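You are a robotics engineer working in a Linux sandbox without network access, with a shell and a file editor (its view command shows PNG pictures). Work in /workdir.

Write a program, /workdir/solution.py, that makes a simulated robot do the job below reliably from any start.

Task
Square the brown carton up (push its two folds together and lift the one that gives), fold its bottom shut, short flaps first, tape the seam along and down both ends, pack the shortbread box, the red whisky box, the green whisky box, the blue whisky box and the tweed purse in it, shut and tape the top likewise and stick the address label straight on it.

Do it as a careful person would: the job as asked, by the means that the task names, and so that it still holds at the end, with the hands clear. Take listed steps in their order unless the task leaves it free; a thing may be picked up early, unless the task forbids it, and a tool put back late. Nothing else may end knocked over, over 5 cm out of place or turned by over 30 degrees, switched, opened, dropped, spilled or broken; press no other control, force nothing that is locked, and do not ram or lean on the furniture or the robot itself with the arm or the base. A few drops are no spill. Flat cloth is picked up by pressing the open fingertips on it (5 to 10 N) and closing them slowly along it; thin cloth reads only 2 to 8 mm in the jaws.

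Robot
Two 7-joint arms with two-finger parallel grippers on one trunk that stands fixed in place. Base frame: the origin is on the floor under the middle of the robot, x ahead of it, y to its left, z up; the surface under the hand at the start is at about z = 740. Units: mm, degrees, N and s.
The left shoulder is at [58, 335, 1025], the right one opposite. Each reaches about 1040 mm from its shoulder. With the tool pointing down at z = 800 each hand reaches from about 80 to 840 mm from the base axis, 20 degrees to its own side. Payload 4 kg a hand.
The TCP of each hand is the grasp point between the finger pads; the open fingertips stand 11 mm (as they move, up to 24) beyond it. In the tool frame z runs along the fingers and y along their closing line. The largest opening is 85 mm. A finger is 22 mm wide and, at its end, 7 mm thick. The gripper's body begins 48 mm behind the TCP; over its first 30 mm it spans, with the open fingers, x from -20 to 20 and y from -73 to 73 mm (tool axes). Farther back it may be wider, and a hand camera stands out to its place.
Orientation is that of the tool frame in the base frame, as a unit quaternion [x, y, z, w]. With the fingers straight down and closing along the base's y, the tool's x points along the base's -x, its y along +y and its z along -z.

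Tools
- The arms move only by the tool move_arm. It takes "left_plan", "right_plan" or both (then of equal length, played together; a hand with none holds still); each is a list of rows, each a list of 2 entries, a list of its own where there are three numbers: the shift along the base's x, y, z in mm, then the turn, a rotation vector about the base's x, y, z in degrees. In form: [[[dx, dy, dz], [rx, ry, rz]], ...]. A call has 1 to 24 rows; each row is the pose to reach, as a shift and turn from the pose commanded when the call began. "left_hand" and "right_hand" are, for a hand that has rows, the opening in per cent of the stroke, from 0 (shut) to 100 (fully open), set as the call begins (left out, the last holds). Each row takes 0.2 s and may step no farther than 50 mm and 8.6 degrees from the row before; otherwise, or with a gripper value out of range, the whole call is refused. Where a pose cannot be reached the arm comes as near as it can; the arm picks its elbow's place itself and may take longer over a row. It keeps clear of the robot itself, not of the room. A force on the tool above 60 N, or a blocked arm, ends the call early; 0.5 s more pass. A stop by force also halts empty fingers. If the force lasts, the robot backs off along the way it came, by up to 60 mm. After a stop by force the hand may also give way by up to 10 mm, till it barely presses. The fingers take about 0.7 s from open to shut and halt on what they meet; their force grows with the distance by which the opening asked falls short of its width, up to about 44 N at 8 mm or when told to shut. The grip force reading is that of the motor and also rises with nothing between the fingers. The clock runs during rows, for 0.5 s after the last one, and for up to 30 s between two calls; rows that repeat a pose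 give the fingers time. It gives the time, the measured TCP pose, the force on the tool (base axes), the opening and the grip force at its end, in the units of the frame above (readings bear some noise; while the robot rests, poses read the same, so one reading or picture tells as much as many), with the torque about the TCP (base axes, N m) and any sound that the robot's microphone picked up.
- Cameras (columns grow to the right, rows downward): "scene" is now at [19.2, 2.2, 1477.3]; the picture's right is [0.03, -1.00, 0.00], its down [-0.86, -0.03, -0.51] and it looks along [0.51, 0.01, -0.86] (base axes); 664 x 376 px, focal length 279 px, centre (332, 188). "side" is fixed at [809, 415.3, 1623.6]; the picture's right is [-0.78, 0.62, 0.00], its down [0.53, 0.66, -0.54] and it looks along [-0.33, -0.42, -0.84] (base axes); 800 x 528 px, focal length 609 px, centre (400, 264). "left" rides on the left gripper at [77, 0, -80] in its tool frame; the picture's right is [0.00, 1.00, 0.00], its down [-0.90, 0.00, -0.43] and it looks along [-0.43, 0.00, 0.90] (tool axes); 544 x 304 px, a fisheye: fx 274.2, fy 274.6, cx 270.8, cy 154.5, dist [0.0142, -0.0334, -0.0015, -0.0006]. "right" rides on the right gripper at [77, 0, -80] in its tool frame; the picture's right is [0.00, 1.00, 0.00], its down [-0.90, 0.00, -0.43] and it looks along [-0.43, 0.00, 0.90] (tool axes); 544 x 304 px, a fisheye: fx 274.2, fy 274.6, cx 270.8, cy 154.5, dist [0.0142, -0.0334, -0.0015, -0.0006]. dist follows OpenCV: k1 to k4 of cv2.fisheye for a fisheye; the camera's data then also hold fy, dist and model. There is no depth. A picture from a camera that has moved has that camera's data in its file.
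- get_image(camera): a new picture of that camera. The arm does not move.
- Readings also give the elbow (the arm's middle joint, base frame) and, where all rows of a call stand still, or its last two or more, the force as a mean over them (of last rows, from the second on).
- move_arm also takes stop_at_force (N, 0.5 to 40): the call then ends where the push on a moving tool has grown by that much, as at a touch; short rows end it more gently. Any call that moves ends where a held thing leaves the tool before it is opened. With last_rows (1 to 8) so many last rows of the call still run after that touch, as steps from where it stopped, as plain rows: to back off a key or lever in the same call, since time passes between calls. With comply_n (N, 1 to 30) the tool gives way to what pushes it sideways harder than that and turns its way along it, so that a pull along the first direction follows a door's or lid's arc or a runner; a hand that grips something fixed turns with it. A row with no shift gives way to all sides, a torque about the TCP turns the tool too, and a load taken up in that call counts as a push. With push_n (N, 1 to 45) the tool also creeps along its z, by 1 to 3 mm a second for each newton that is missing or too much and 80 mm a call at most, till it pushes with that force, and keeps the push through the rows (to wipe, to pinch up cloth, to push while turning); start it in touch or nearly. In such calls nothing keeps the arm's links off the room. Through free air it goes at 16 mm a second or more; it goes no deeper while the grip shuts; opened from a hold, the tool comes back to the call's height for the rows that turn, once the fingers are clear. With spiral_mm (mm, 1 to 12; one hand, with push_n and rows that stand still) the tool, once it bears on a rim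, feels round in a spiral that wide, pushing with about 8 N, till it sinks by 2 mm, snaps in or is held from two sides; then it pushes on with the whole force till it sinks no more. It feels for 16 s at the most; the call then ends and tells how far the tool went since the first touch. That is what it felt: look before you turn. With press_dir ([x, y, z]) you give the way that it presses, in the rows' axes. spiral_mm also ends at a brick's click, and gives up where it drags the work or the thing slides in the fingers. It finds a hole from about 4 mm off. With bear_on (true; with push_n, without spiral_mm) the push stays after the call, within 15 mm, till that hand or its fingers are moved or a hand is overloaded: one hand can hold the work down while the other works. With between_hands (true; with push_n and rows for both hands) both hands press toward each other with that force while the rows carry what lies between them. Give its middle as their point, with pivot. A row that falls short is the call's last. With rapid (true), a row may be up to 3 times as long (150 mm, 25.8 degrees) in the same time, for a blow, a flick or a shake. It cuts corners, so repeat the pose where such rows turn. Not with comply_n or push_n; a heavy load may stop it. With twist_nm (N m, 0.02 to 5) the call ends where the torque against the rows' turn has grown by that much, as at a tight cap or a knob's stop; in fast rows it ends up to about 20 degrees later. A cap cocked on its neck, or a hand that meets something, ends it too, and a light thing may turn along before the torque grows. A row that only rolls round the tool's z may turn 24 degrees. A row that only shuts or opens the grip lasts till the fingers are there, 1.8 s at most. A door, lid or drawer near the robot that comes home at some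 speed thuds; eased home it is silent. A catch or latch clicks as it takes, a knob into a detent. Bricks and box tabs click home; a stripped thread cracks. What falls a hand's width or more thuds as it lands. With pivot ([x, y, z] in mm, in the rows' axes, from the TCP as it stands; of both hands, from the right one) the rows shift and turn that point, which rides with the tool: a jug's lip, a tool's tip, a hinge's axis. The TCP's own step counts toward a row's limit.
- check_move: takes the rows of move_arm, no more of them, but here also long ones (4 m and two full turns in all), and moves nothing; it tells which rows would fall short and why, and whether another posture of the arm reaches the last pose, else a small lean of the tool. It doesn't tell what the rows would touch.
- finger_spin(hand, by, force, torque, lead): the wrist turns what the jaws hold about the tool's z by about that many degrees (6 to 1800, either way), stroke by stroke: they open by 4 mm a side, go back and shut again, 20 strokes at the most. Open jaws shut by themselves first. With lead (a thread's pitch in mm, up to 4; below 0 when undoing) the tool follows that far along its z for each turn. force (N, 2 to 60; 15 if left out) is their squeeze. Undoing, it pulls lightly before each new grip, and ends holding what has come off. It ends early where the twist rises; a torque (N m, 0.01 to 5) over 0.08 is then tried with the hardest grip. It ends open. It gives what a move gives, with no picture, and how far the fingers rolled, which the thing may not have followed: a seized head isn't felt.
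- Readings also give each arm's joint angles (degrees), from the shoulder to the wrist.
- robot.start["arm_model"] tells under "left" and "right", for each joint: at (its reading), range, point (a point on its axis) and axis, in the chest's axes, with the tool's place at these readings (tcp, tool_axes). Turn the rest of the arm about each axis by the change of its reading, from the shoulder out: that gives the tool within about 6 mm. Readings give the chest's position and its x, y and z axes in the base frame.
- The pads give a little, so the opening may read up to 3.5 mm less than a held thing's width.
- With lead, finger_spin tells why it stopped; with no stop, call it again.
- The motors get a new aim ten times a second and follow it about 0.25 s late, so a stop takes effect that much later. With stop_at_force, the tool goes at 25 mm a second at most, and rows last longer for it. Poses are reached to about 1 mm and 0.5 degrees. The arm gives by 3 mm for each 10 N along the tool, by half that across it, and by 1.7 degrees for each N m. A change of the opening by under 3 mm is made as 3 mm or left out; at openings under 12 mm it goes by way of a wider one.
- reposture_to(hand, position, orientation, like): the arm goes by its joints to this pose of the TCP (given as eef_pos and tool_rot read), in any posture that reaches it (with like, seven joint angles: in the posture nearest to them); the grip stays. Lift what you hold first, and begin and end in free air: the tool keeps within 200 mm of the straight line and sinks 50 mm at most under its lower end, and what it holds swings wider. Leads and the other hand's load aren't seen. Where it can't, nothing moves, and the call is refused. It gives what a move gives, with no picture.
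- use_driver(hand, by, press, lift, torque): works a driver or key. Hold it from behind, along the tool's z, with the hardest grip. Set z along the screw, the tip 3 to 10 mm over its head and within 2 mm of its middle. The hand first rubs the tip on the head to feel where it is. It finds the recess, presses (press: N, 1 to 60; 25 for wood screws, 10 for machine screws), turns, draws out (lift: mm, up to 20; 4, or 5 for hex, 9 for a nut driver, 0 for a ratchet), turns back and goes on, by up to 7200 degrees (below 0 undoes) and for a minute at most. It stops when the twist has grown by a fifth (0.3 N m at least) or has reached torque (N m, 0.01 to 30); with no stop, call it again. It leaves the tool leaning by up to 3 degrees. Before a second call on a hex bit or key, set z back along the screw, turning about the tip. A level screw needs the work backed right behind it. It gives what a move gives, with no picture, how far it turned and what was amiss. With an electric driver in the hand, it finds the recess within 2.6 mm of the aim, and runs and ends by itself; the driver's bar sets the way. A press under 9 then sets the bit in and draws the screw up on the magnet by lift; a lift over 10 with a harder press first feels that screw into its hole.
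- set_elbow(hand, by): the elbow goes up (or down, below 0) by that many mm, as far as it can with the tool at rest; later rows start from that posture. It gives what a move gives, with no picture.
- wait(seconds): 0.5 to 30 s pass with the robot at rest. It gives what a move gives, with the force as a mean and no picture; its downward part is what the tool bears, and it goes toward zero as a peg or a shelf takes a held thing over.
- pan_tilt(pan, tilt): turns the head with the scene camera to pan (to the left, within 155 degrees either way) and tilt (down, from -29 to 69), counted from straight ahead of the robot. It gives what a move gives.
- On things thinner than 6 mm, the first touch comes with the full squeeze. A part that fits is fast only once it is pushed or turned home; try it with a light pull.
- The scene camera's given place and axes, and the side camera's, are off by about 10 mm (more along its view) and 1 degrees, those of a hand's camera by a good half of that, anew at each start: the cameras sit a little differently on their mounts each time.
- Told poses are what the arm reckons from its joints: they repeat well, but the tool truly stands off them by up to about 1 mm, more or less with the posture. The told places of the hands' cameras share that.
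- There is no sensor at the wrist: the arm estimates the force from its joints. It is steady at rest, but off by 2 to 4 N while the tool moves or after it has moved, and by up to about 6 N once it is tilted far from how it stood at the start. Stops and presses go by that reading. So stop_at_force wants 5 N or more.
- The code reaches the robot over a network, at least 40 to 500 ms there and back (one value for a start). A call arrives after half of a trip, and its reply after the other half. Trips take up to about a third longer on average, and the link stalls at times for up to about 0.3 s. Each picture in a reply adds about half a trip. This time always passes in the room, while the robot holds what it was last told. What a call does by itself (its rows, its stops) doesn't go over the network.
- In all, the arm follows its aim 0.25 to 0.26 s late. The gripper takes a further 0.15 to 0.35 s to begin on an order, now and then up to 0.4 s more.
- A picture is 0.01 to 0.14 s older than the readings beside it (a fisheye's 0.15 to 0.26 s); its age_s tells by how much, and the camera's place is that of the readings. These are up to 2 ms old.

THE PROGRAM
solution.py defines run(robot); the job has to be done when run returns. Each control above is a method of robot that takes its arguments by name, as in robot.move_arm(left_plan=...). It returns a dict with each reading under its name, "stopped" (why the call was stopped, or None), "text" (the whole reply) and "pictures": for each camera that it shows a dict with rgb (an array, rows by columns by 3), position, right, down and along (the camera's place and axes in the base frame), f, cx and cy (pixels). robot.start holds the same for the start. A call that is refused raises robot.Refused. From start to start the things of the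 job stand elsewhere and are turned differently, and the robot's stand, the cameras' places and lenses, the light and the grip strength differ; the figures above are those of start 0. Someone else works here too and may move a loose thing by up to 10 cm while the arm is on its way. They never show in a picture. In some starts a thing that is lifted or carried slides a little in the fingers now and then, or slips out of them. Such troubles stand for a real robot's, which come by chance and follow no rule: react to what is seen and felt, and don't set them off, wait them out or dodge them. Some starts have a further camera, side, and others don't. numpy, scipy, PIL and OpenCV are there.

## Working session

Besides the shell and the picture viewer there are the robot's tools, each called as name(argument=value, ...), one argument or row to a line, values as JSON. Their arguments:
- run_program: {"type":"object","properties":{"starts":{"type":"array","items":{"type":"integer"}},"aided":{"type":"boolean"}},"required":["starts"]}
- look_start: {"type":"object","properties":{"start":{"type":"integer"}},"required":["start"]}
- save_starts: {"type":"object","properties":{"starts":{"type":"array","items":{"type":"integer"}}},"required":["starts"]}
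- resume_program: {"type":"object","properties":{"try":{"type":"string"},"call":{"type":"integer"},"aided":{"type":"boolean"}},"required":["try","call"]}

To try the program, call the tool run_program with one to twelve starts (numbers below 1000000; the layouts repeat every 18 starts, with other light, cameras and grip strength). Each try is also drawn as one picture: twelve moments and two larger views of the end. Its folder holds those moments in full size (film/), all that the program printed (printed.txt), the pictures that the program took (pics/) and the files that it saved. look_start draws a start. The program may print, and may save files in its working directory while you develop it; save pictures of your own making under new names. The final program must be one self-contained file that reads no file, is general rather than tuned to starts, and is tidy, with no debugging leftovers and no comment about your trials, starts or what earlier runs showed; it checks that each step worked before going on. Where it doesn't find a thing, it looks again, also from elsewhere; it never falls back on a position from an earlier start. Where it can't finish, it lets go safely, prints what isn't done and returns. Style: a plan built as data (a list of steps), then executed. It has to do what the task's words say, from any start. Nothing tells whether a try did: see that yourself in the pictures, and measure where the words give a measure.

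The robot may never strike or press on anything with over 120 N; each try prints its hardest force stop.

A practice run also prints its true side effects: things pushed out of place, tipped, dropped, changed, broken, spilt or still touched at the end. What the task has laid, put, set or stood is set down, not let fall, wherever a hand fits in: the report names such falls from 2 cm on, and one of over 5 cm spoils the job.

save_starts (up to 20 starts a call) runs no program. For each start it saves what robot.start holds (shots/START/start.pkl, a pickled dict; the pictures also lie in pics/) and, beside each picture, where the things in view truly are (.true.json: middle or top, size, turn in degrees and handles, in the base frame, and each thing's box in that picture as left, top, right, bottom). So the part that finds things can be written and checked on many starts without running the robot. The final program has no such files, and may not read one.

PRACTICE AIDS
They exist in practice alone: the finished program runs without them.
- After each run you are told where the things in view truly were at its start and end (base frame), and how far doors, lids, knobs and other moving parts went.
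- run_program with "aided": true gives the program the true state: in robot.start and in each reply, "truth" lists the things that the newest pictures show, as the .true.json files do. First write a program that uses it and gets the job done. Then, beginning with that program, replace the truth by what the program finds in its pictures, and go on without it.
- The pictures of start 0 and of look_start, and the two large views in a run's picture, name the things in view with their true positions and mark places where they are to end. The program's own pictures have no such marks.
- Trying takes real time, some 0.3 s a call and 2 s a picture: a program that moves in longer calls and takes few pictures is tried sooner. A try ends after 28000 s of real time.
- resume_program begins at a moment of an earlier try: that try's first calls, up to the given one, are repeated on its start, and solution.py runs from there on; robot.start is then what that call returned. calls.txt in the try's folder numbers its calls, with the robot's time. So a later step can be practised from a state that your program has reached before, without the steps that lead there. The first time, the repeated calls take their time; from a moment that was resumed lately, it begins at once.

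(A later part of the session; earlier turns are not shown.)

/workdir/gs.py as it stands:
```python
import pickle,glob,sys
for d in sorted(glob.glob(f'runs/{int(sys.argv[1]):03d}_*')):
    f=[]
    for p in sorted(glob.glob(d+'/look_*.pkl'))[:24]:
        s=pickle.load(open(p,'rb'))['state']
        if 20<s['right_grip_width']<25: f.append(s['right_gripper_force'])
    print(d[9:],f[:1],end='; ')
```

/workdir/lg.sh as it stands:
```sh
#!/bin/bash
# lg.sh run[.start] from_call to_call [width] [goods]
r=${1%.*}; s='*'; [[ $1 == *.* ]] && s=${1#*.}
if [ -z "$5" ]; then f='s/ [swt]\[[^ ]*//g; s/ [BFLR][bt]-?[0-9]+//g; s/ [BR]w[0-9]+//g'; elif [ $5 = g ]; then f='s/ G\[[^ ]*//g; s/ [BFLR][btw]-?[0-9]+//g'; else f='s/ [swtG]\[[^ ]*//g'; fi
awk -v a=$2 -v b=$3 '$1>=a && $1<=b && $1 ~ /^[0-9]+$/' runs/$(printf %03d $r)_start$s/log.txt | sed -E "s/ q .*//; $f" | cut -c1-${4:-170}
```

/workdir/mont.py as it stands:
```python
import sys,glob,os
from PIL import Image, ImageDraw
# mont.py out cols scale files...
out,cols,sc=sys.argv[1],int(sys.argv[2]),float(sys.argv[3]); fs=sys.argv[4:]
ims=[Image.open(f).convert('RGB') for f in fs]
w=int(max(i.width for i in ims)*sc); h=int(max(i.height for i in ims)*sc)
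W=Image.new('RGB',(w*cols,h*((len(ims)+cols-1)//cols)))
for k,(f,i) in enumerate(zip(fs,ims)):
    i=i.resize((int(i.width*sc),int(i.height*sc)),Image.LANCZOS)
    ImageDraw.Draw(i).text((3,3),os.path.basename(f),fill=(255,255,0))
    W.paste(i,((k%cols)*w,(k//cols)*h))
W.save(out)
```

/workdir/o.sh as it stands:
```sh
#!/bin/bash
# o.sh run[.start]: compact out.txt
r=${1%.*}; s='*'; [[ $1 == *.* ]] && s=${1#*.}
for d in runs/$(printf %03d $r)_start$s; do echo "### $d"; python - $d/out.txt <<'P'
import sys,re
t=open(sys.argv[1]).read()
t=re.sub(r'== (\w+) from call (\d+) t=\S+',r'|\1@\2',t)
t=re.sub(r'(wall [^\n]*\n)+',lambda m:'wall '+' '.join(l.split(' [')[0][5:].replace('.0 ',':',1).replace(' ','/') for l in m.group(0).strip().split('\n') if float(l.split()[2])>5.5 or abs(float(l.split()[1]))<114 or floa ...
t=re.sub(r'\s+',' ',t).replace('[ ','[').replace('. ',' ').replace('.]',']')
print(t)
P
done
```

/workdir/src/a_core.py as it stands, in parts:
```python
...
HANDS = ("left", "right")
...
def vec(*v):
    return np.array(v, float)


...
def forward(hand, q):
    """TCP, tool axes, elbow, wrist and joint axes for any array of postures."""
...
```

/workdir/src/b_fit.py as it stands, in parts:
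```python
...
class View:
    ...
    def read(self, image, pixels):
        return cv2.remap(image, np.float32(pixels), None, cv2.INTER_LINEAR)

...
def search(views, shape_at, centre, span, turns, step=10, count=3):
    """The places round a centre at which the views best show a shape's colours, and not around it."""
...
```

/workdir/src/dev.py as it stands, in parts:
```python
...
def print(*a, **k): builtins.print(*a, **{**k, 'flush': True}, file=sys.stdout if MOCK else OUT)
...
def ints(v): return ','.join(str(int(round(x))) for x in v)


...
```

```bash
cd /workdir && grep -o "G\[[^ ]*" runs/063_start11/log.txt | uniq | awk 'NR<=2'; ./lg.sh 63.11 197 215 200; echo; ./lg.sh 63.11 250 266 200;  grep -A3 "take_label" runs/063_start11/log.txt | grep easiest | head -2; ls runs/063_start11/pics | tail -8
```

```text
G[497,-211,769]y-10t0
G[499,-211,769]y-10t0
201 l422,80,1044 F-1,0,-1 w0 r476,-53,1044 F1,-1,-2 w42 C[425,77,866]y-157t90 Lw88 
202 l422,80,1044 F-1,1,0 w0 r782,-414,975 F-2,2,2 w42 C[425,77,866]y-157t90 Lw88 
203 l422,80,1044 F-1,0,1 w0 r755,-187,940 F-1,0,-1 w42 C[425,77,866]y-157t90 Lw88 
204 l422,80,1044 F-1,0,2 w0 r452,-219,858 F4,2,0 w42 C[425,77,866]y-157t90 G[497,-211,769]y-10t0 
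208 l422,80,1044 F-1,0,1 w0 r453,-220,767 F2,2,2 w42 C[425,77,866]y-157t90 G[499,-211,769]y-10t0 
209 l422,80,1044 F-1,0,1 w0 r454,-221,768 F3,1,1 w22 C[425,77,866]y-157t90 G[500,-211,769]y-10t0 
210 l422,80,1044 F0,1,1 w0 r544,-164,990 F6,1,-8 w22 C[425,77,866]y-157t90 G[577,-175,959]y-37t69 Lw88 
211 l422,80,1044 F0,0,1 w0 r554,-159,1027 F5,2,-7 w22 C[425,77,866]y-157t90 G[584,-169,993]y-38t74 Lw88 
215 l422,80,1044 F0,0,1 w0 r568,-123,1052 F6,2,-6 w22 C[425,77,866]y-157t90 G[591,-126,1012]y-43t81 Lw88 

250 l438,67,941 F-2,1,18 w0 r269,-68,1099 F9,1,-5 w22 C[426,76,866]y-157t90 G[304,-55,1071]y22t90 Lw88 
251 l438,67,941 F-1,1,17 w0 r218,-90,1068 F10,2,-5 w22 C[426,76,866]y-157t90 G[259,-75,1054]y22t90 Lw88 
252 l438,67,941 F-2,1,18 w0 r186,-103,1008 F7,1,-5 w22 C[426,76,866]y-157t90 G[230,-86,1007]y22t90 Lw88 
253 l438,67,941 F-1,1,18 w0 r189,-100,1011 F2,-1,-6 w22 C[426,76,866]y-157t90 G[233,-83,1009]y22t91 Lw88 ['heard: rip']
254 l438,67,941 F-1,1,18 w0 r190,-99,976 F2,1,-3 w22 C[426,76,866]y-157t90 G[234,-83,974]y22t91 Lw88 ['heard: rip']
255 l438,67,941 F-1,1,18 w0 r257,-74,1037 F4,2,-8 w24 C[426,76,866]y-157t90 G[294,-59,1011]y23t90 Lw88 ['heard: snap']
256 l438,67,941 F-1,1,18 w0 r297,-58,1145 F8,3,-6 w22 C[426,76,866]y-157t90 G[327,-46,1109]y23t90 Lw88 
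257 l425,99,1002 F-1,0,1 w0 r297,-58,1145 F7,3,-6 w22 C[424,80,866]y-157t90 G[327,-46,1109]y23t90 Lw88 
258 l425,99,1002 F-2,0,1 w0 r384,-103,1174 F7,2,-6 w22 C[424,80,866]y-157t90 G[421,-94,1146]y18t95 Lw88 
259 l425,99,1002 F-2,-1,2 w0 r554,-157,1029 F3,1,-5 w22 C[424,80,866]y-157t90 G[584,-166,993]y-38t75 Lw88 
260 l425,99,1002 F-2,-1,2 w0 r448,-202,782 F2,2,-2 w22 C[424,80,866]y-157t90 G[496,-197,783]y-14t9 
261 l425,99,1002 F-1,-2,2 w0 r451,-220,768 F1,2,0 w22 C[424,80,866]y-157t90 G[498,-211,769]y-11t0 
262 l424,99,1002 F-1,-2,2 w0 r451,-220,768 F2,2,3 w22 C[424,80,866]y-157t90 G[498,-211,769]y-11t0 
263 l425,99,1002 F-1,-2,2 w0 r451,-220,766 F2,1,0 w42 C[424,80,866]y-157t90 G[498,-211,769]y-11t0 
264 l425,99,1002 F-1,-2,2 w0 r451,-220,867 F2,1,-1 w42 C[424,80,866]y-157t90 G[498,-211,769]y-11t0 
  easiest 655:[-60,-1] 655:[-60,1] 1172:[-45,-1] 1172:[-45,1] 1429:[-20,1] 1924:[-30,-1] 1924:[-30,1] 2073:[-20,-1]
  easiest 650:[-60,-1] 650:[-60,1] 1164:[-45,-1] 1164:[-45,1] 1424:[-20,1] 1924:[-30,-1] 1924:[-30,1] 2083:[-20,-1]
798_left.json
798_left.png
799_right.json
799_right.png
803_side.json
803_side.png
804_scene.json
804_scene.png
```

View /workdir/runs/063_start11/film.png

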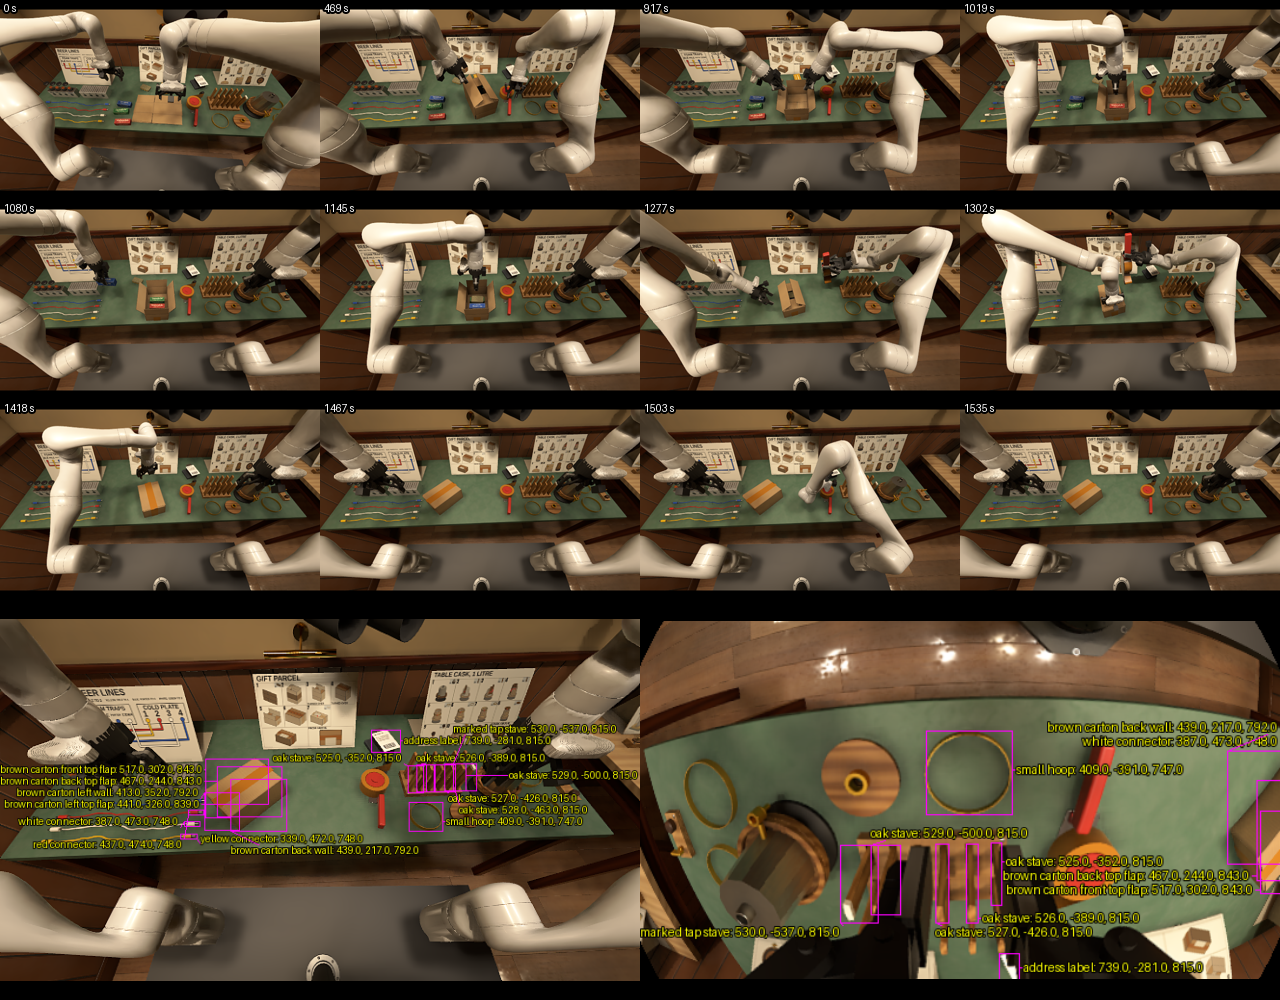

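```bash
cd /workdir && ./lg.sh 63.2 241 248 260; echo; ./lg.sh 63.9 190 195 260; python gs.py 63; echo; ./lg.sh 63.4 44 98 170
```

```text
241 l440,256,939 F4,3,18 w0 r240,158,1038 F-6,-3,-5 w23 C[444,263,866]y-171t90 G[280,162,1014]y8t90 Lw87 ['heard: snap']
242 l440,256,939 F3,3,18 w0 r279,164,1150 F-4,-4,-4 w22 C[444,263,866]y-171t90 G[310,167,1114]y9t90 Lw87 
243 l433,286,1002 F-1,3,2 w0 r279,164,1149 F-4,-4,-4 w22 C[441,267,866]y-171t90 G[310,167,1113]y9t90 Lw87 
244 l433,286,1002 F-1,3,2 w0 r484,64,1164 F-5,-3,-4 w22 C[441,267,866]y-171t90 G[525,72,1140]y16t95 Lw87 
245 l433,286,1002 F-1,2,2 w0 r584,-89,1032 F-5,-2,-4 w22 C[441,267,866]y-171t90 G[615,-99,997]y-38t74 Lw87 
246 l433,286,1002 F-1,2,3 w0 r522,-102,893 F-4,0,1 w0 C[441,267,866]y-171t90 G[644,-26,771]y-104t2 Lw87 ['stopped in row 13 (right hand): the held thing left the tool']
247 l433,286,1002 F-1,3,3 w0 r522,-102,893 F-4,0,1 w0 C[441,267,866]y-171t90 G[643,-25,769]y-103t0 Lw87 
248 l433,286,1002 F-1,3,2 w0 r521,-102,1000 F-4,0,0 w0 C[441,267,866]y-171t90 Lw87 

191 l494,156,1044 F0,-2,0 w0 r524,-241,768 F-1,0,2 w43 C[501,152,866]y-172t90 G[568,-227,769]y-4t0 
192 l494,156,1043 F0,-2,0 w0 r524,-241,768 F0,-1,1 w22 C[501,152,866]y-172t90 G[568,-227,769]y-4t0 
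193 l493,156,1044 F1,-2,-1 w0 r549,-192,891 F0,1,1 w0 C[498,167,866]y-170t90 G[609,-139,769]y-57t0 ['stopped in row 18 (right hand): the held thing left the tool']
194 l493,156,1044 F1,-2,-1 w0 r549,-192,891 F0,1,0 w0 C[498,167,866]y-170t90 G[609,-139,769]y-57t0 
195 l493,156,1044 F1,-2,-1 w0 r548,-192,1000 F-1,0,1 w0 C[498,167,866]y-170t90 G[609,-139,769]y-57t0 Lw87 
start10 [41.8]; start11 [23.8]; start2 [24.2]; start4 []; start5 [20.6]; start7 [25.0]; start8 [23.2]; start9 [36.0]; 
48 l330,400,1080 F2,-1,-1 w0 r330,-400,1080 F1,2,2 w0 C[480,131,742]y4t0 
49 l520,230,873 F1,-2,-2 w0 r330,-400,1080 F0,2,1 w0 C[480,131,742]y4t0 Lw2 
50 l520,231,874 F1,-2,-2 w0 r562,-88,1146 F1,-1,1 w0 C[480,131,742]y4t0 Lw2 
51 l520,231,874 F1,-2,-2 w0 r589,43,873 F1,0,2 w0 C[480,131,742]y4t0 Lw2 
55 l520,230,778 F2,-2,2 w0 r590,43,778 F0,2,1 w0 C[480,131,742]y4t0 Lw2 
56 l424,250,776 F4,-1,11 w0 r425,51,776 F6,1,6 w0 C[354,170,742]y-16t0 Lw2 
57 l422,240,776 F2,2,6 w0 r356,51,776 F7,1,9 w0 C[330,187,742]y-34t0 Lw2 
58 l422,240,923 F2,-1,-1 w0 r352,51,922 F1,1,1 w0 C[330,187,742]y-35t0 Lw2 
62 l422,240,922 F2,-1,-1 w0 r352,51,922 F1,1,1 w0 C[330,187,742]y-35t0 Lw2 
63 l353,237,874 F1,0,0 w0 r352,51,922 F0,1,1 w0 C[330,187,742]y-35t0 Lw2 
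64 l353,237,874 F1,0,0 w0 r428,52,873 F1,1,0 w0 C[330,187,742]y-35t0 Lw2 
68 l353,237,777 F4,-1,-1 w0 r427,52,778 F0,2,2 w0 C[330,187,742]y-35t0 Lw2 
69 l306,230,774 F0,0,6 w0 r309,30,776 F4,2,8 w0 C[269,189,742]y-52t0 Lw2 
70 l464,205,775 F-2,-1,8 w0 r386,20,776 F-2,2,8 w0 C[413,183,742]y-76t0 Lw2 
71 l464,205,921 F4,-2,-1 w0 r387,19,923 F1,0,1 w0 C[413,183,742]y-76t0 Lw2 
75 l464,205,921 F4,-2,-1 w34 r387,19,922 F1,0,1 w34 C[413,183,742]y-76t0 Lw2 
76 l651,238,943 F2,0,-1 w34 r387,19,922 F1,0,1 w34 C[413,183,742]y-76t0 
77 l377,309,854 F1,0,-1 w34 r387,19,922 F1,1,2 w34 C[413,183,742]y-76t0 Lw2 
78 l378,309,855 F1,1,-1 w34 r594,217,996 F4,0,3 w34 C[413,183,742]y-76t0 Lw2 
79 l378,309,855 F1,1,0 w34 r481,-84,855 F2,1,1 w34 C[413,183,742]y-76t0 G[525,-112,769]y3t0 Lw2 
83 l378,309,774 F2,0,1 w34 r487,-80,786 F5,0,16 w41 C[411,184,742]y-75t0 G[505,-118,772]y7t9 Lw2 
84 l379,302,766 F1,6,0 w34 r487,-78,784 F0,-14,36 w41 C[411,184,742]y-75t0 G[505,-118,772]y6t9 Lw2 
85 l381,299,966 F2,-1,-1 w34 r486,-73,784 F1,-7,34 w41 C[407,188,742]y-74t0 G[505,-113,772]y7t9 
86 l381,299,965 F2,0,0 w34 r479,-74,965 F1,1,1 w34 C[407,188,742]y-74t0 G[503,-118,769]y8t0 Lw2 
90 l381,299,965 F2,0,0 w34 r479,-74,965 F1,1,1 w34 C[407,188,742]y-74t0 G[503,-118,769]y8t0 Lw2 
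91 l370,314,855 F3,0,0 w34 r479,-74,965 F1,1,1 w34 C[407,188,742]y-74t0 G[503,-118,769]y8t0 Lw2 
92 l370,314,855 F3,0,-1 w34 r483,-76,854 F1,1,1 w34 C[407,188,742]y-74t0 G[503,-118,769]y8t0 Lw2 
96 l370,314,774 F2,-1,-2 w34 r485,-72,784 F1,2,16 w41 C[407,188,742]y-74t0 G[493,-126,772]y16t9 Lw2 
97 l373,304,766 F1,2,-1 w34 r487,-68,783 F-1,-8,31 w40 C[408,186,742]y-74t0 G[495,-122,772]y17t9 Lw2 
98 l373,303,967 F2,-2,-1 w34 r487,-67,783 F-1,-8,32 w40 C[408,186,742]y-74t0 G[495,-122,772]y17t9 
```

```bash
cd /workdir && ./lg.sh 63.9 336 346 260 g; awk '/take_thing/{c++} c==1' runs/063_start9/log.txt | grep -E "easiest|fit|rate" | cut -c1-250; grep -o "grip [0-9. ]*" runs/063_start9/out.txt; grep -h -o "grip [0-9. ]*" runs/063_start{2,5,7,8,10,11}/out.txt | tr '\n' ' '; ls runs/063_start9/look_034*
```

```text
337 l512,199,971 F1,-2,-2 w0 r330,-400,1080 F2,0,0 w0 C[509,185,792]y-2t90 s[816,100,758]y-112t0 t[803,240,752]y94t0 w[459,332,758]y-94t0 w[527,297,758]y-92t0 w[669,291,758]y23t0 
338 l512,199,971 F1,-2,-2 w77 r330,-400,1080 F2,0,0 w0 C[509,185,792]y-2t90 s[816,100,758]y-112t0 t[803,240,752]y94t0 w[459,332,758]y-94t0 w[527,297,758]y-92t0 w[669,291,758]y23t0 
339 l760,-10,1070 F2,-2,0 w77 r330,-400,1080 F2,0,0 w0 C[509,185,792]y-2t90 s[816,100,758]y-112t0 t[803,240,752]y94t0 w[459,332,758]y-94t0 w[527,297,758]y-92t0 w[669,291,758]y23t0 
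340 l791,103,864 F0,-2,-1 w77 r330,-400,1080 F2,0,0 w0 C[509,185,792]y-2t90 s[816,100,758]y-112t0 t[803,240,752]y94t0 w[459,332,758]y-94t0 w[527,297,758]y-92t0 w[669,291,758]y23t0 
344 l810,101,783 F1,-1,-1 w77 r330,-400,1080 F2,0,0 w0 C[509,185,792]y-2t90 s[816,100,758]y-112t0 t[803,240,752]y94t0 w[459,332,758]y-94t0 w[527,297,758]y-92t0 w[669,291,758]y23t0 
345 l811,102,787 F-1,-1,3 w51 r330,-400,1080 F2,0,0 w0 C[509,185,792]y-2t90 s[821,98,758]y-113t0 t[803,240,752]y94t0 w[459,332,758]y-94t0 w[527,297,758]y-92t0 w[669,291,758]y23t0 
346 l808,102,982 F1,-3,-1 w51 r330,-400,1080 F2,0,0 w0 C[509,185,792]y-2t90 s[821,98,758]y-113t0 t[803,240,752]y94t0 w[459,332,758]y-94t0 w[527,297,758]y-92t0 w[669,291,758]y23t0 
  fit 333 carton 509,109,794 y-2 v-1,-17,0,0,-4,3,11,1 96% d[0.5 0.3 0.2]
  fit 336 shortbread box 816,100,758 y67 v0,1,-1 92% d[0.9 0.7 1.4]
  easiest 10003:['left',-1,-1,(0,0)] 10003:['left',-1,1,(0,0)] 10003:['left',1,-1,(0,0)] 10003:['left',1,1,(0,0)]
  rate left 10000
  easiest 10000:['left',-1,-1,(0,-9)] 10000:['left',-1,1,(0,-9)] 10000:['left',1,-1,(0,-9)] 10000:['left',1,-1,(12,0)] 10000:['left',1,1,(0,-9)] 10000:['left',1,1,(12,0)] 10030:['left',-1,-1,(12,0)] 10030:['left',-1,1,(12,0)] 10379:['left',-1,-1,(0,9
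  rate left 10000
  easiest 4:['left',-1,-1,(0,-17)] 4:['left',-1,1,(0,-17)] 4:['left',1,-1,(0,-17)] 26:['left',1,1,(0,-17)] 58:['left',1,-1,(14,-12)] 77:['left',1,1,(14,-12)] 4198:['left',-1,1,(14,-12)] 5166:['left',-1,-1,(14,-12)] 10007:['left',1,-1,(20,0)]
  rate left 4
  rate right 2
  rate left 4
  fit 343 shortbread box 816,100,758 y67 v0,0,1 93% d[0.5 0.6 0.7]
grip 0.6 51.3
grip 0.0 51.3
grip 0.9 51.3
grip 9.3 54.3 grip 9.0 35.7 grip 9.0 35.7 grip 9.5 35.7 grip 11.4 56.6 grip 9.7 54.3 grip 9.8 35.6 grip 9.8 35.6 grip 9.7 35.6 grip 10.2 55.9 grip 7.9 54.4 grip 7.8 35.6 grip 9.5 35.6 grip 8.5 35.6 grip 9.6 56.0 grip 10.8 54.5 grip 10.9 35.6 grip 10.9 35.6 grip 11.1 35.6 grip 21.6 58.8 grip 17.9 54.0 grip 19.9 35.3 grip 19.1 35.7 grip 19.5 35.3 grip 24.3 57.1 grip 11.4 56.1 grip 9.0 35.7 grip 9.4 35.7 grip 9.3 35.7 grip 11.5 56.8 runs/063_start9/look_0343.pkl
```

```bash
cd /workdir && cat env.py; python - <<'E'
import re,glob
import numpy as np
for d in sorted(glob.glob('runs/063_*')):
    L={l.split()[0]:l for l in open(d+'/log.txt') if l[0].isdigit()}
    for n,v in re.findall(r'LIKE (\d+) \[([^\]]*)\]',open(d+'/out.txt').read()):
        v=np.array(v.split(),float)
        if np.abs(v).max()>10.5:
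            l=L[n]; p=L.get(str(int(n)-1),l)
            print(d[5:],n,v.astype(int),re.search(r' r\S+',l).group(0),l.split(' q ')[1].split()[1],'from',p.split(' q ')[1].split()[1], l.split("['")[1][:100] if "['" in l else '')
E
```

```text
# exec this: the dev build's names, and jb(run,start,step) = a Job from a saved state
import os,pickle,glob,json
_d=os.getcwd(); os.chdir('/tmp'); exec(open('/workdir/solution.py').read()); os.chdir(_d); print=say; LOG=open('/dev/null','w')
def jb(run,start,step):
    j=Job.__new__(Job); j.__dict__.update(pickle.load(open(f'/workdir/runs/{run:03d}_start{start}/st_{step}.pkl','rb'))); j.random=np.random.default_rng(0); return j
LAY=json.load(open('/workdir/layouts.json'))
def lj(k,packed=False):
    s=Job.__new__(Job); lay=LAY[str(k)]; s.room=np.array(lay['room']); get=lambda n:[t for t in lay['truth'] if t['name']==n]
    s.state=pickle.load(open(f'/workdir/shots/{k}/start.pkl','rb')); s.load={h:[] for h in HANDS}; s.in_hand=s.carton=None; s.flaps=np.zeros((2,2)); s.corner=90; s.random=np.random.default_rng(0)
    g=get("red tape gun"); g=flat_pose(*g[0]["centre"][:2],g[0]["yaw"]) if g else s.room@pose((225,-290,0)); s.gun=np.array(lay['gun']) if 'gun' in lay else g@pose((142,-51,29))
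    l=get("address label")[0]; s.label=flat_pose(*l["centre"][:2],l["yaw"]+90,815); w=sorted(get("whisky box"),key=lambda t:t.get("colour",0))
    s.things={} if packed else {n:flat_pose(*t["centre"][:2],t["yaw"],t["centre"][2]) for n,t in zip(GOODS,get("shortbread box")+w+get("tweed purse"))}
    return s
MOCK=True
class Rep:
    def __init__(s,pics): s.pics=pics; s.n=0
    def get_image(s,camera): return {'pictures':s.pics}
def looks(run,start,tag=None):
    for p in sorted(glob.glob(f'/workdir/runs/{run:03d}_start{start}/look_*.pkl')):
        L=pickle.load(open(p,'rb')); L['n']=int(p[-8:-4]); L['dir']=os.path.dirname(p)
        if tag is None or L['tag'][-1]==tag or L['n']==tag: yield L
def at_look(L):
    j=Job.__new__(Job); j.__dict__.update(L['job']); j.state=L['state']; j.random=np.random.default_rng(0)
    j.robot=Rep({c:{**p,'rgb':cv2.imdecode(p['rgb'],-1)} for c,p in L['pics'].items()}); return j
Senses.look=_look
def pic(f): return {**json.load(open(f[:-4]+'.json')),'rgb':cv2.imread(f)[...,::-1]}
063_start10 201 [ 16  -8  28  -1 -15 -22   1]  r503,80,1085 3,59,-18,93,85,-93,-33 from 3,59,-18,93,85,-93,-33 
063_start10 208 [15  0 15  0  0  0  0]  r502,80,1085 -14,70,-50,93,104,-67,-35 from -14,70,-50,93,104,-67,-35 
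063_start10 540 [ 15  -7  26  -1 -13 -20   2]  r501,32,1086 0,58,-14,96,88,-98,-33 from 0,58,-14,96,88,-98,-33 
063_start10 541 [ 14  -8  25  -1 -13 -20   3]  r501,31,1085 -5,59,-21,96,92,-93,-34 from 0,58,-14,96,88,-98,-33 
063_start11 633 [ 12  -4  24   0 -15 -16   2]  r578,-43,1085 -4,63,-9,76,91,-108,-49 from -4,63,-9,76,91,-108,-49 
063_start2 687 [-11  -1 -11   1   1   0  -1]  r653,-408,1339 36,-1,35,89,37,28,-117 from 20,41,26,94,72,4,-116 
063_start5 204 [ 13  -3  26   0 -15 -17   3]  r552,-73,1086 -3,62,-1,78,91,-116,-48 from -3,62,-1,78,91,-116,-48 
063_start5 547 [ 20 -17  38  -1 -20 -34   3]  r527,9,1085 -10,58,-25,103,86,-87,-25 from -21,61,-40,99,111,-68,-27 
063_start5 548 [ 17 -13  32  -1 -15 -28   2]  r527,9,1085 -11,58,-26,103,86,-86,-25 from -10,58,-25,103,86,-87,-25 
063_start5 549 [ 15 -10  27  -1 -12 -23   1]  r526,9,1085 -11,58,-26,103,86,-86,-25 from -11,58,-26,103,86,-86,-25 
063_start5 551 [ 13 -13  26  -1 -14 -24   4]  r526,9,1086 -17,62,-37,102,91,-78,-25 from -16,62,-34,102,100,-79,-30 
063_start5 552 [ 18 -14  33  -1 -16 -29   2]  r527,9,1085 -10,58,-25,103,86,-87,-25 from -17,62,-37,102,91,-78,-25 
063_start5 553 [ 15 -10  27  -1 -12 -24   1]  r527,9,1085 -10,58,-25,103,86,-87,-25 from -10,58,-25,103,86,-87,-25 
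063_start5 560 [ 20 -17  38  -1 -20 -34   3]  r526,9,1085 -10,58,-25,103,86,-87,-25 from -23,60,-36,102,95,-76,-24 
063_start5 561 [ 18 -14  33  -1 -16 -29   2]  r526,9,1085 -10,58,-25,103,86,-87,-25 from -10,58,-25,103,86,-87,-25 
063_start5 562 [ 15 -10  26  -1 -12 -23   1]  r526,9,1085 -11,58,-26,103,86,-86,-25 from -10,58,-25,103,86,-87,-25 
063_start7 557 [  1  -1   4  -1 -30   0  32]  r411,10,1167 -42,73,-102,121,-13,7,69 from -48,62,-101,112,-10,42,65 
063_start7 663 [  1  -6  10  -2   8   5 -16]  r330,-400,1080 -85,36,-114,103,32,93,148 from -85,36,-114,103,32,93,148 
063_start8 550 [ 14  -3  25   0 -15 -17   1]  r598,-76,1085 -4,61,-1,81,85,-110,-46 from -4,61,-1,81,85,-110,-46 
```

```bash
cd /workdir && grep -m3 reposture runs/063_start5/calls.txt | cut -c1-300; ls runs/063_start5 | grep -v -E "^(look|st)_"; python - <<'E'
exec(open('env.py').read())
import re
for d in sorted(glob.glob('runs/063_*')):
    L={l.split()[0]:l for l in open(d+'/log.txt') if l[0].isdigit()}
    keys=sorted(map(int,L))
    for n,v in re.findall(r'LIKE (\d+) \[([^\]]*)\]',open(d+'/out.txt').read()):
        v=np.array(v.split(),float)
        if np.abs(v).max()>7.5 and int(n)>1:
            l=L[n]; p=L[str(keys[keys.index(int(n))-1])]
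            qs=[vec(*map(float,x.split(','))) for x in l.split(' q ')[1].split()]; ps=[vec(*map(float,x.split(','))) for x in p.split(' q ')[1].split()]
            k=int(np.abs(qs[1]-ps[1]).max()>=np.abs(qs[0]-ps[0]).max()); h=HANDS[k]
            print(d[14:],n,h,'like',ints(qs[k]-v),'elbow',ints(forward(h,qs[k]-v)[2]),'->',ints(forward(h,qs[k])[2]),'wrist',ints(forward(h,qs[k])[3]))
E
```

```text
1 3.8 s reposture_to
2 8.6 s reposture_to
11 20.8 s reposture_to
calls.txt
film
film.png
log.txt
out.txt
pics
printed.txt
solution.py
10 172 left like -15,2,0,110,-21,71,-78 elbow 74,334,1446 -> 75,332,1446 wrist 355,413,1328
10 201 right like -13,67,-46,94,100,-71,-34 elbow 437,-417,1189 -> 420,-311,1242 wrist 555,-207,977
10 208 left like -19,-1,-8,102,-28,53,-86 elbow 53,328,1446 -> 53,329,1446 wrist 356,388,1386
10 540 right like -15,65,-40,97,101,-78,-35 elbow 428,-429,1203 -> 417,-330,1248 wrist 550,-254,973
10 541 right like -19,67,-46,97,105,-73,-37 elbow 426,-456,1189 -> 419,-361,1242 wrist 551,-260,975
11 27 right like -36,19,-41,115,-69,1,-47 elbow 171,-411,1423 -> 176,-415,1420 wrist 417,-356,1226
11 633 right like -16,67,-33,76,106,-92,-51 elbow 432,-437,1189 -> 434,-356,1216 wrist 641,-323,982
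11 689 right like -28,37,-43,97,102,3,63 elbow 284,-449,1361 -> 291,-448,1357 wrist 531,-335,1188
2 342 right like 88,12,117,104,-11,82,-149 elbow 63,-243,1437 -> 73,-208,1427 wrist 309,-412,1391
2 687 right like 47,0,46,88,36,28,-116 elbow 60,-330,1446 -> 54,-334,1446 wrist 368,-329,1456
2 688 right like 88,12,117,104,-11,82,-150 elbow 63,-243,1437 -> 73,-208,1427 wrist 309,-412,1391
2 718 right like 89,12,117,105,-11,82,-149 elbow 62,-243,1437 -> 73,-208,1427 wrist 309,-412,1391
4 31 right like 33,69,-68,19,67,101,-66 elbow 389,-116,1176 -> 386,-110,1176 wrist 584,125,1238
5 204 right like -16,65,-27,78,106,-99,-51 elbow 427,-435,1203 -> 431,-349,1223 wrist 633,-355,982
5 547 right like -30,75,-63,104,106,-53,-28 elbow 412,-533,1134 -> 411,-392,1248 wrist 520,-280,975
5 548 right like -28,71,-58,104,101,-58,-27 elbow 411,-517,1162 -> 410,-398,1248 wrist 520,-283,977
5 549 right like -26,68,-53,104,98,-63,-26 elbow 411,-501,1183 -> 410,-398,1248 wrist 520,-283,977
5 551 right like -30,75,-63,103,105,-54,-29 elbow 412,-533,1134 -> 415,-439,1223 wrist 524,-278,975
5 552 right like -28,72,-58,104,102,-58,-27 elbow 413,-518,1155 -> 411,-392,1248 wrist 520,-280,975
5 553 right like -25,68,-52,104,98,-63,-26 elbow 414,-495,1183 -> 411,-392,1248 wrist 520,-280,975
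5 560 right like -30,75,-63,104,106,-53,-28 elbow 412,-533,1134 -> 411,-392,1248 wrist 520,-280,975
5 561 right like -28,72,-58,104,102,-58,-27 elbow 413,-518,1155 -> 411,-392,1248 wrist 520,-280,975
5 562 right like -26,68,-52,104,98,-63,-26 elbow 411,-501,1183 -> 410,-398,1248 wrist 520,-283,977
5 623 left like -41,68,-75,101,-28,2,130 elbow 354,586,1183 -> 363,584,1169 wrist 541,342,1077
7 555 right like -60,42,-104,98,-59,97,109 elbow 201,-574,1338 -> 190,-547,1361 wrist 439,-355,1348
7 557 right like -43,74,-106,122,17,7,37 elbow 356,-606,1141 -> 359,-599,1148 wrist 408,-289,1154
7 568 right like -30,47,-89,109,-18,10,102 elbow 327,-484,1312 -> 340,-479,1301 wrist 426,-184,1233
7 646 right like -31,45,-76,111,33,-3,90 elbow 315,-483,1323 -> 329,-479,1312 wrist 449,-217,1186
7 663 left like -16,70,-96,90,-32,-35,132 elbow 440,439,1169 -> 425,428,1209 wrist 525,130,1195
7 690 right like 89,12,116,105,-11,82,-149 elbow 62,-243,1437 -> 73,-208,1427 wrist 312,-408,1390
8 198 right like -5,-2,-2,131,25,34,-28 elbow 45,-329,1446 -> 46,-327,1446 wrist 289,-345,1248
8 550 right like -18,64,-26,81,100,-93,-47 elbow 420,-447,1209 -> 427,-356,1229 wrist 621,-364,981
```

```bash
cd /workdir && python walls.py 63 | cut -c1-200; cat farviews.py; cat tapetest.py
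```

```text
063_start10 222 far 0 3 5r 6r 0r (o-1 t90) | near 1 -0 -3r -4 -5 -6 -7r -3S (o-4 t90)
063_start10 561 far 1 4r 6 8 0r (o-2 t91) | near 2 1 -2 -6r -5r -6rrS (o-1 t90)
063_start11 235 far 6 9 11r 12 8r (o1 t91) | near 10 7 1r 2r 4++S (o-4 t90)
063_start11 315 far 7 9 9r 12 12+ 8r (o-1 t91) | near 9 7 4r 2 1+ 1+r 2++S (o-6 t90)
063_start11 652 far 5 8 12r 7r (o2 t90) | near 7 6 1r -2 0++rrS 2++S (o-2 t90)
063_start2 218 far -4 -1 1r 3 -5r (o-5 t91) | near -5 -4 -6 -8 -9r -11 -10r -6+S (o1 t90)
063_start2 300 far -5 -2 1r 2 -3r (o-8 t90) | near -6 -4 -4 -7 -10r -11 -11r -7+S (o-1 t90)
063_start2 646 far -4 -4 -1 2r 4+r -5r (o-10 t90) | near -4 -4 -5 -9 -11r -11r -7+rS (o6 t90)
063_start5 225 far -3 -4 -1 -2+r -5rr (o-0 t90) | near -4 -6 -12r -10r -8+S (o2 t90)
063_start5 581 far -4 -1 0r 2r -4r (o-4 t90) | near -3 -6 -7 -9r -11+ -7+rrS -7++S (o-0 t90)
063_start7 236 far -2 1r 2r 3 4+ -1r (o2 t90) | near 0 -2 -4 -7r -7 -8+ -8+r -3+S (o-5 t90)
063_start7 622 far -2 1r 3+ -2r (o1 t91) | near -2 -2 -7r -8+r -4+rS (o-1 t90)
063_start8 231 far -1 1 2 3r 3+ -1r (o-2 t90) | near -0 -1 -4 -7r -7+ -6+r -3++S (o-5 t90)
063_start8 570 far -1 2 2r 5+r -1r (o-1 t90) | near 0 -1 -4r -6 -8+ -6+rrS -4++S (o-2 t90)
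063_start9 229 far 0 4r 6 1r (o2 t91) | near 2 -1r -6 -8 -6r -6S (o-5 t91)
import sys,glob,os,re
# the single hand pictures that follow the tape checks
out=[]
for a in sys.argv[1:]:
    r,s,*k=a.split('.'); d=f'runs/{int(r):03d}_start{s}'
    fs=sorted((int(os.path.basename(f).split('_')[0]),f) for f in glob.glob(d+'/pics/*.png'))
    single=[f for i,(n,f) in enumerate(fs) if n>150 and 'scene' not in f and 'side' not in f and fs[i-1][0]!=n-1]
    out+=[single[int(i)] for i in k]
print(' '.join(out))
exec(open('env.py').read()); import sys,subprocess
for a in sys.argv[1:]:
    r,s=map(int,a.split('.'))
    for k,L in enumerate(looks(r,s,'check_tape')):
        j=at_look(L); views=j.look(); f=subprocess.getoutput(f'python farviews.py {r}.{s}.{k}'); h='left' if 'left' in f else 'right'
        line=[l for l in open(L['dir']+'/log.txt').read().split(f"\n{L['n']+1} ")[1].split('\n--')[0].split('\n==')[0].split('\n') if ' q ' in l]
        P=pic(f); j.state=dict(j.state)
        for l in line:
            st={hh+'_joint angles':eval(q) for hh,q in zip(HANDS,l.split(' q ')[1].split())}
            if norm(at(tool_at(h,vec(*st[h+'_joint angles'])),(77,0,-80))-P['position'])<25: j.state.update(st)
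        j.robot.pics[h]=P; views.append(j.view(h))
        say(a,k,*[' '.join(f'{j.tape_shown(views,*m):.0f}' for m in ms)+' |' for ms in (product([-116],(-54,-48,-42,-36,-30,-24,-18,-12)),product(range(-96,97,16),[5]),product([116],(-12,-18,-25,-32,-40)))])
```

```bash
cd /workdir && python mont.py v/far.png 3 0.8 $(python farviews.py 63.11.0 63.11.1 63.2.0 63.5.0 63.8.0 63.9.0) && python - <<'E'
import cv2,numpy as np
im=cv2.imread('/workdir/v/far.png'); cv2.imwrite('/workdir/v/far.png',np.uint8(255*(im/255.)**0.55))
E
```

```text
(no output)
```

View /workdir/v/far.png

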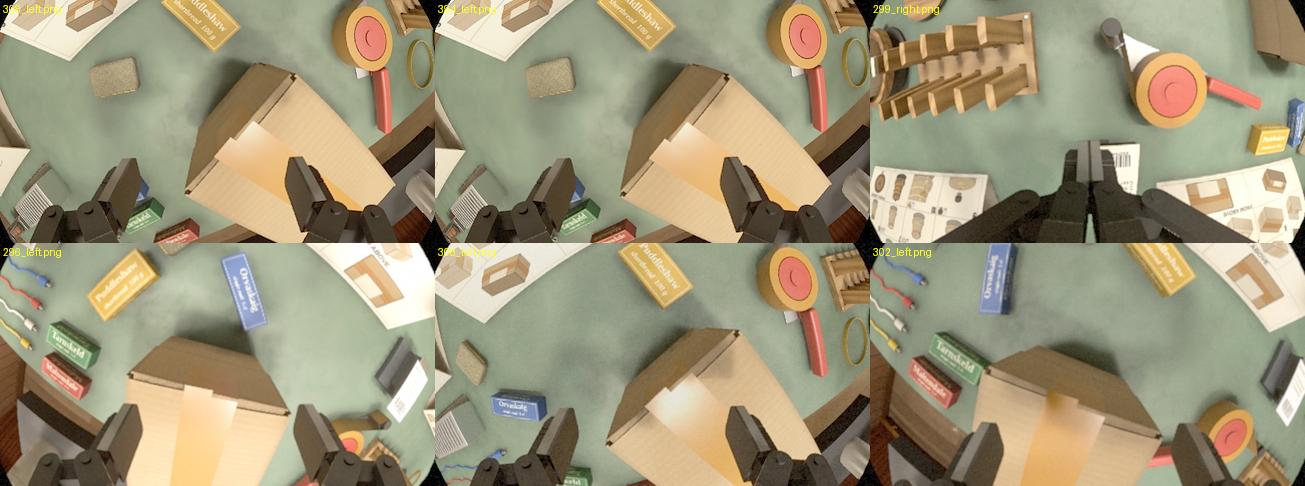

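```bash
cd /workdir && grep -n "left the tool" runs/055_start26/log.txt runs/062_start*/log.txt | cut -c1-60; n=$(grep -m1 "left the tool" runs/055_start26/log.txt | cut -d' ' -f1); grep -B3 -A1 "left the tool" runs/055_start26/log.txt | tail -6| sed -E 's/ q .*//; s/ [BFLR][btw]-?[0-9]+//g' | cut -c1-300; ./o.sh 62.7 | grep -o "tape2@.*" | cut -c1-400; cat mock.py | head -120
```

```text
runs/055_start26/log.txt:69:90 l555,357,966 F-2,-1,-2 w34 r5
runs/055_start26/log.txt:219:250 l391,-19,951 F-2,0,-2 w70 r
runs/055_start26/log.txt:259:290 l460,90,846 F-2,0,0 w85 r46
runs/055_start26/log.txt:280:311 l460,90,798 F-3,0,0 w85 r45
runs/055_start26/log.txt:416:485 l413,-27,892 F-2,-1,-2 w85 
runs/062_start1/log.txt:259:217 l336,-25,952 F1,-1,-3 w70 r4
runs/062_start1/log.txt:334:286 l392,100,796 F-1,-1,-3 w85 r
runs/062_start1/log.txt:598:557 l345,171,882 F0,-3,-2 w70 r4
runs/062_start2/log.txt:101:70 l484,467,966 F0,0,2 w35 r503,
runs/062_start3/log.txt:92:61 l591,207,965 F-1,-3,0 w34 r558
runs/062_start3/log.txt:118:86 l500,25,862 F2,-6,-2 w85 r506
runs/062_start3/log.txt:257:213 l435,-5,951 F1,-2,0 w69 r554
runs/062_start3/log.txt:310:263 l507,-9,851 F2,-7,-2 w85 r50
runs/062_start3/log.txt:624:545 l463,13,880 F1,-2,-2 w69 r58
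runs/062_start3/log.txt:709:626 l465,11,880 F0,-4,-1 w69 r58
runs/062_start3/log.txt:793:706 l464,10,879 F1,-4,-1 w70 r58
runs/062_start3/log.txt:876:785 l464,10,880 F0,-3,-2 w69 r58
runs/062_start4/log.txt:152:118 l418,269,863 F2,0,-4 w85 r42
runs/062_start5/log.txt:98:67 l458,213,768 F0,0,0 w34 r445,-
runs/062_start5/log.txt:273:217 l332,83,953 F1,-1,0 w69 r447
runs/062_start5/log.txt:364:300 l325,89,954 F1,0,0 w69 r438,
runs/062_start5/log.txt:449:381 l322,90,954 F-1,1,0 w69 r436
runs/062_start5/log.txt:536:464 l321,91,955 F0,0,-1 w70 r434
runs/062_start6/log.txt:107:77 l530,155,767 F1,1,0 w34 r499,
runs/062_start6/log.txt:108:78 l530,155,767 F1,1,1 w34 r499,
runs/062_start6/log.txt:278:236 l394,-105,950 F0,0,-1 w70 r5
runs/062_start6/log.txt:634:585 l391,20,881 F-1,1,-1 w70 r50
runs/062_start7/log.txt:102:72 l449,91,767 F1,-1,2 w34 r459,
runs/062_start7/log.txt:281:225 l360,-150,951 F2,-2,0 w70 r4
runs/062_start7/log.txt:617:562 l402,56,881 F1,-1,0 w70 r521
runs/062_start7/log.txt:670:615 l598,72,999 F2,1,1 w0 r619,-
runs/062_start8/log.txt:108:78 l552,369,966 F0,0,0 w34 r506,
runs/062_start8/log.txt:273:224 l415,54,952 F1,1,-1 w69 r533
--
482 l415,-26,856 F2,2,12 w86 r584,-126,1098 F-1,2,2 w0 C[396,32,792]y13t90 s[362,-37,765]y-83t0 t[442,-35,830]y-77t0 w[376,-49,801]y103t0 w[451,-31,800]y103t0 w[457,-32,765]y-75t0 
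483 l415,-26,856 F2,2,12 w86 r439,-194,962 F1,2,2 w0 C[396,32,792]y13t90 s[362,-37,765]y-83t0 t[442,-35,830]y-77t0 w[376,-49,801]y103t0 w[451,-32,800]y103t0 w[457,-32,765]y-75t0 
484 l414,-25,855 F0,5,9 w86 r415,-87,901 F-3,-11,8 w0 C[396,34,792]y13t90 s[361,-36,765]y-85t0 t[439,-33,829]y-79t2 w[374,-49,801]y101t0 w[448,-30,800]y102t0 w[454,-30,765]y-77t0 
485 l413,-27,892 F-2,-1,-2 w85 r417,-84,908 F1,-3,9 w0 C[396,43,792]y13t90 s[362,-28,765]y-84t0 t[440,-22,831]y-78t2 w[375,-40,801]y102t0 w[449,-19,800]y102t0 w[455,-19,765]y-76t0 ['stopped in row 3 (left hand): the held thing left the tool']
486 l413,-25,981 F0,-1,-3 w85 r417,-83,907 F0,-3,9 w0 C[397,44,792]y13t90 s[362,-28,765]y-84t0 t[440,-22,831]y-79t3 w[375,-40,801]y101t0 w[449,-18,800]y102t0 w[455,-19,765]y-77t0 
tape2@517 held gun [-13.4 -6.7 3.9] 71 [0.5 0.9 0.6] wall 116:5.5/1.2 -116:3.7/0.8 [-119 -48.7] [-4.8 0.2 -3.5] 23.2 tape [1 12 16 19 19 18 18 18 10] !! 594 ['check_tape:932'] tape2: the tape does not cover the seam and both ends !! 615 ['tape_ready:1378', 'travel:427'] tape2: stopped (right hand): the held thing left the tool; the commanded pose is now the measured one [658 tape gun 24% by 21,-10
# mock.py [layouts...] : kinematic dry run of solution.py (dev build with truth)
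import sys,json,pickle,os,io,contextlib,time
D=os.environ.get('D','/tmp/mock'); os.makedirs(D,exist_ok=True); os.chdir(D)
G={}; exec(compile(open('/workdir/solution.py').read(),'solution.py','exec'),G); globals().update({k:v for k,v in G.items() if not k.startswith('__')})
LAY=json.load(open('/workdir/layouts.json'))
class Mock:
    class Refused(Exception): pass
    def __init__(s,k):
        s.start=pickle.load(open(f'/workdir/shots/{k}/start.pkl','rb')); s.start['truth']=LAY[str(k)]['truth']
        s.q={h:vec(*s.start[h+'_joint angles']) for h in HANDS}; s.w={h:85 for h in HANDS}; s.t=0; s.job=None; s.worst={}; s.step=''
        s.cmd={h:tool_at(h,s.q[h]) for h in HANDS}; s.start.update(s.reply())
    def reply(s,stopped=None):
        r={'stopped':stopped,'text':'','time':s.t,'pictures':{}}
        for h in HANDS:
            T=tool_at(h,s.q[h]); r.update({h+'_eef_pos':T[:3,3].tolist(),h+'_tool_rot':Rotation.from_matrix(T[:3,:3]).as_quat().tolist(),h+'_joint angles':s.q[h].tolist(),h+'_ft_force':[0,0,0],h+'_torque':[0,0,0],h+'_grip_width':s.w[h],h+'_gripper_force':20})
        return r
    def note(s,tracks):
        n=max(len(t) for t in tracks.values()); T={h:tracks.get(h,np.repeat(s.q[h][None],n,0)) for h in HANDS}
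        B={h:arm_balls(h,T[h],s.job.load[h]) for h in HANDS}; w=s.worst.setdefault(s.step,{})
        def put(k,v,x=''):
            if v<w.get(k,1e9): w[k]=v; WH[s.step,k]=str([x.lineno for x in traceback.extract_stack() if x.filename=='solution.py'][0]-OFF)+x
        D=norm(B['left'][0][:,:,None]-B['right'][0][:,None])-B['left'][1][:,None]-B['right'][1]
        put('arms',min(D[:,:10].min(),D[:,:,:10].min())); put('hands',D[:,:22,:22].min())
        for h in tracks:
            put('J'+h[0],joint_margin(T[h]).min(),'j%d'%(1+np.minimum(T[h]-LOW,HIGH-T[h]).min(0).argmin())); D=np.array([(distance_to([b],B[h][0])-B[h][1]).min(0) for b in s.job.fixed_blocks()[1:]+OWN_BODY]); put('room'+h[0],D.min(),'b%d/%d'%np.unravel_index(D.argmin(),D.shape))
            put('tab'+h[0],(B[h][0][:,:,2]-B[h][1]-TABLE)[:,np.r_[:10,12:len(HAND_BALLS)+10]].min())
    def move_arm(s,**kw):
        tr={}; miss=0
        for h in HANDS:
            if kw.get(h+'_hand') is not None: s.w[h]=max(kw[h+'_hand']*0.85,22*any(x.name=='take_gun' for x in traceback.extract_stack()))
            if h+'_plan' not in kw: continue
            rows=[pose(s.cmd[h][:3,3]+d,Rotation.from_rotvec(np.radians(r)).as_matrix()@s.cmd[h][:3,:3]) for d,r in kw[h+'_plan']]
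            tr[h],m=follow(h,s.q[h],rows); s.q[h]=tr[h][-1]; s.cmd[h]=rows[-1]; miss=max(miss,m)
        s.t+=0.5+0.2*len(rows); s.note(tr); return s.reply('short' if miss>10 else None)
    def reposture_to(s,hand,position,orientation,like):
        q=vec(*like); s.note({hand:np.linspace(s.q[hand],q,20)}); s.t+=np.abs(q-s.q[hand]).max()/12; s.q[hand]=q; s.cmd[hand]=tool_at(hand,q); return s.reply()
    def wait(s,seconds): s.t+=seconds; return s.reply()
    def get_image(s,camera): return {'pictures':{camera:{'rgb':np.zeros((4,4,3),np.uint8)}}}
    def pan_tilt(s,**k): return s.reply()
MOCKW={}; WH={}; OFF=open('/workdir/solution.py').read().split('# ---------------------------------------------------------------- the job')[0].count('\n')-2
def press_wall(s,along,height,pitch):
    s.roll((along+13*np.sign(along),height,pitch)); s.roll((along,height,pitch)); return along
Job.press_wall=press_wall
def survey(self):
    lay=LAY[str(K)]; self.room=np.array(lay['room']); get=lambda n:[t for t in lay['truth'] if t['name']==n]
    c=(get("brown carton")+[dict(centre=[506,77],yaw=-111)])[0]; self.flat=flat_pose(*c["centre"][:2],c["yaw"])
    g=get("red tape gun"); g=flat_pose(*g[0]["centre"][:2],g[0]["yaw"]) if g else self.room@pose((225,-290,0)); self.gun=np.array(lay['gun']) if 'gun' in lay else g@pose((142,-51,29))
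    l=get("address label")[0]; self.label=flat_pose(*l["centre"][:2],l["yaw"]+90,815); w=sorted(get("whisky box"),key=lambda t:t.get("colour",0))
    self.things={n:flat_pose(*t["centre"][:2],t["yaw"],t["centre"][2]) for n,t in zip(GOODS,get("shortbread box")+w+get("tweed purse"))}
    self.park(*HANDS)
    for h in HANDS:
        for way in ((320,0),(200,90),(280,180,165,-165)): self.look_from(at(self.flat,(75,0,0)),[h],way[:1],way[1:])
        self.park(h)
Senses.survey=survey; PLAN[0]=('',(survey,)); Senses.find=lambda s,n,sh,old,w,spread=():(old,np.zeros(len(spread))); Senses.view=Senses.look=lambda *a,**k:[]
Senses.find_held_gun=lambda s:None; Senses.shows_colour=lambda *a:1
def check_tape(s): s.look_from(at(s.top(),(135,0,-20)),HANDS,[190],(180,150,-150),(.35,.2))
SUB={Job.check_flaps:lambda *a:None,Job.check_tape:check_tape}
G['LOG']=open('log.txt','w'); G['MOCK']=True
VERB='-v' in sys.argv; only=[a[1:] for a in sys.argv if a[0]=='+']
for k in [int(a) for a in sys.argv[1:] if a.isdigit()] or range(18):
    m=Mock(k); job=Job(Counting(m,0)); m.job=job; out=''; t0=time.process_time()
    K=k
    for name,(_,*acts) in zip(NAMES,PLAN):
        m.step=name; G['LOG'].write(f'== {name}\n')
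        try:
            with contextlib.redirect_stdout(G['LOG']): [SUB.get(f,f)(job,*args) for f,*args in acts]
        except Exception as e: out+=f' {name}: TROUBLE {e!r} {[f.lineno for f in traceback.extract_tb(e.__traceback__)][1:]}'; break
    for name,w in m.worst.items():
        bad={a:f'{round(v)}@{WH[name,a]}' for a,v in w.items() if VERB and (not only or name in only) or v<{'h':-15,'J':5,'r':12,'a':5,'t':5}[a[0]]}
        if bad: out+=f' {name}{bad}'.replace("'",'').replace(': ','=').replace(',','')
    print(k,f't={m.t:.0f} cpu={time.process_time()-t0:.0f}',out,flush=True)
```

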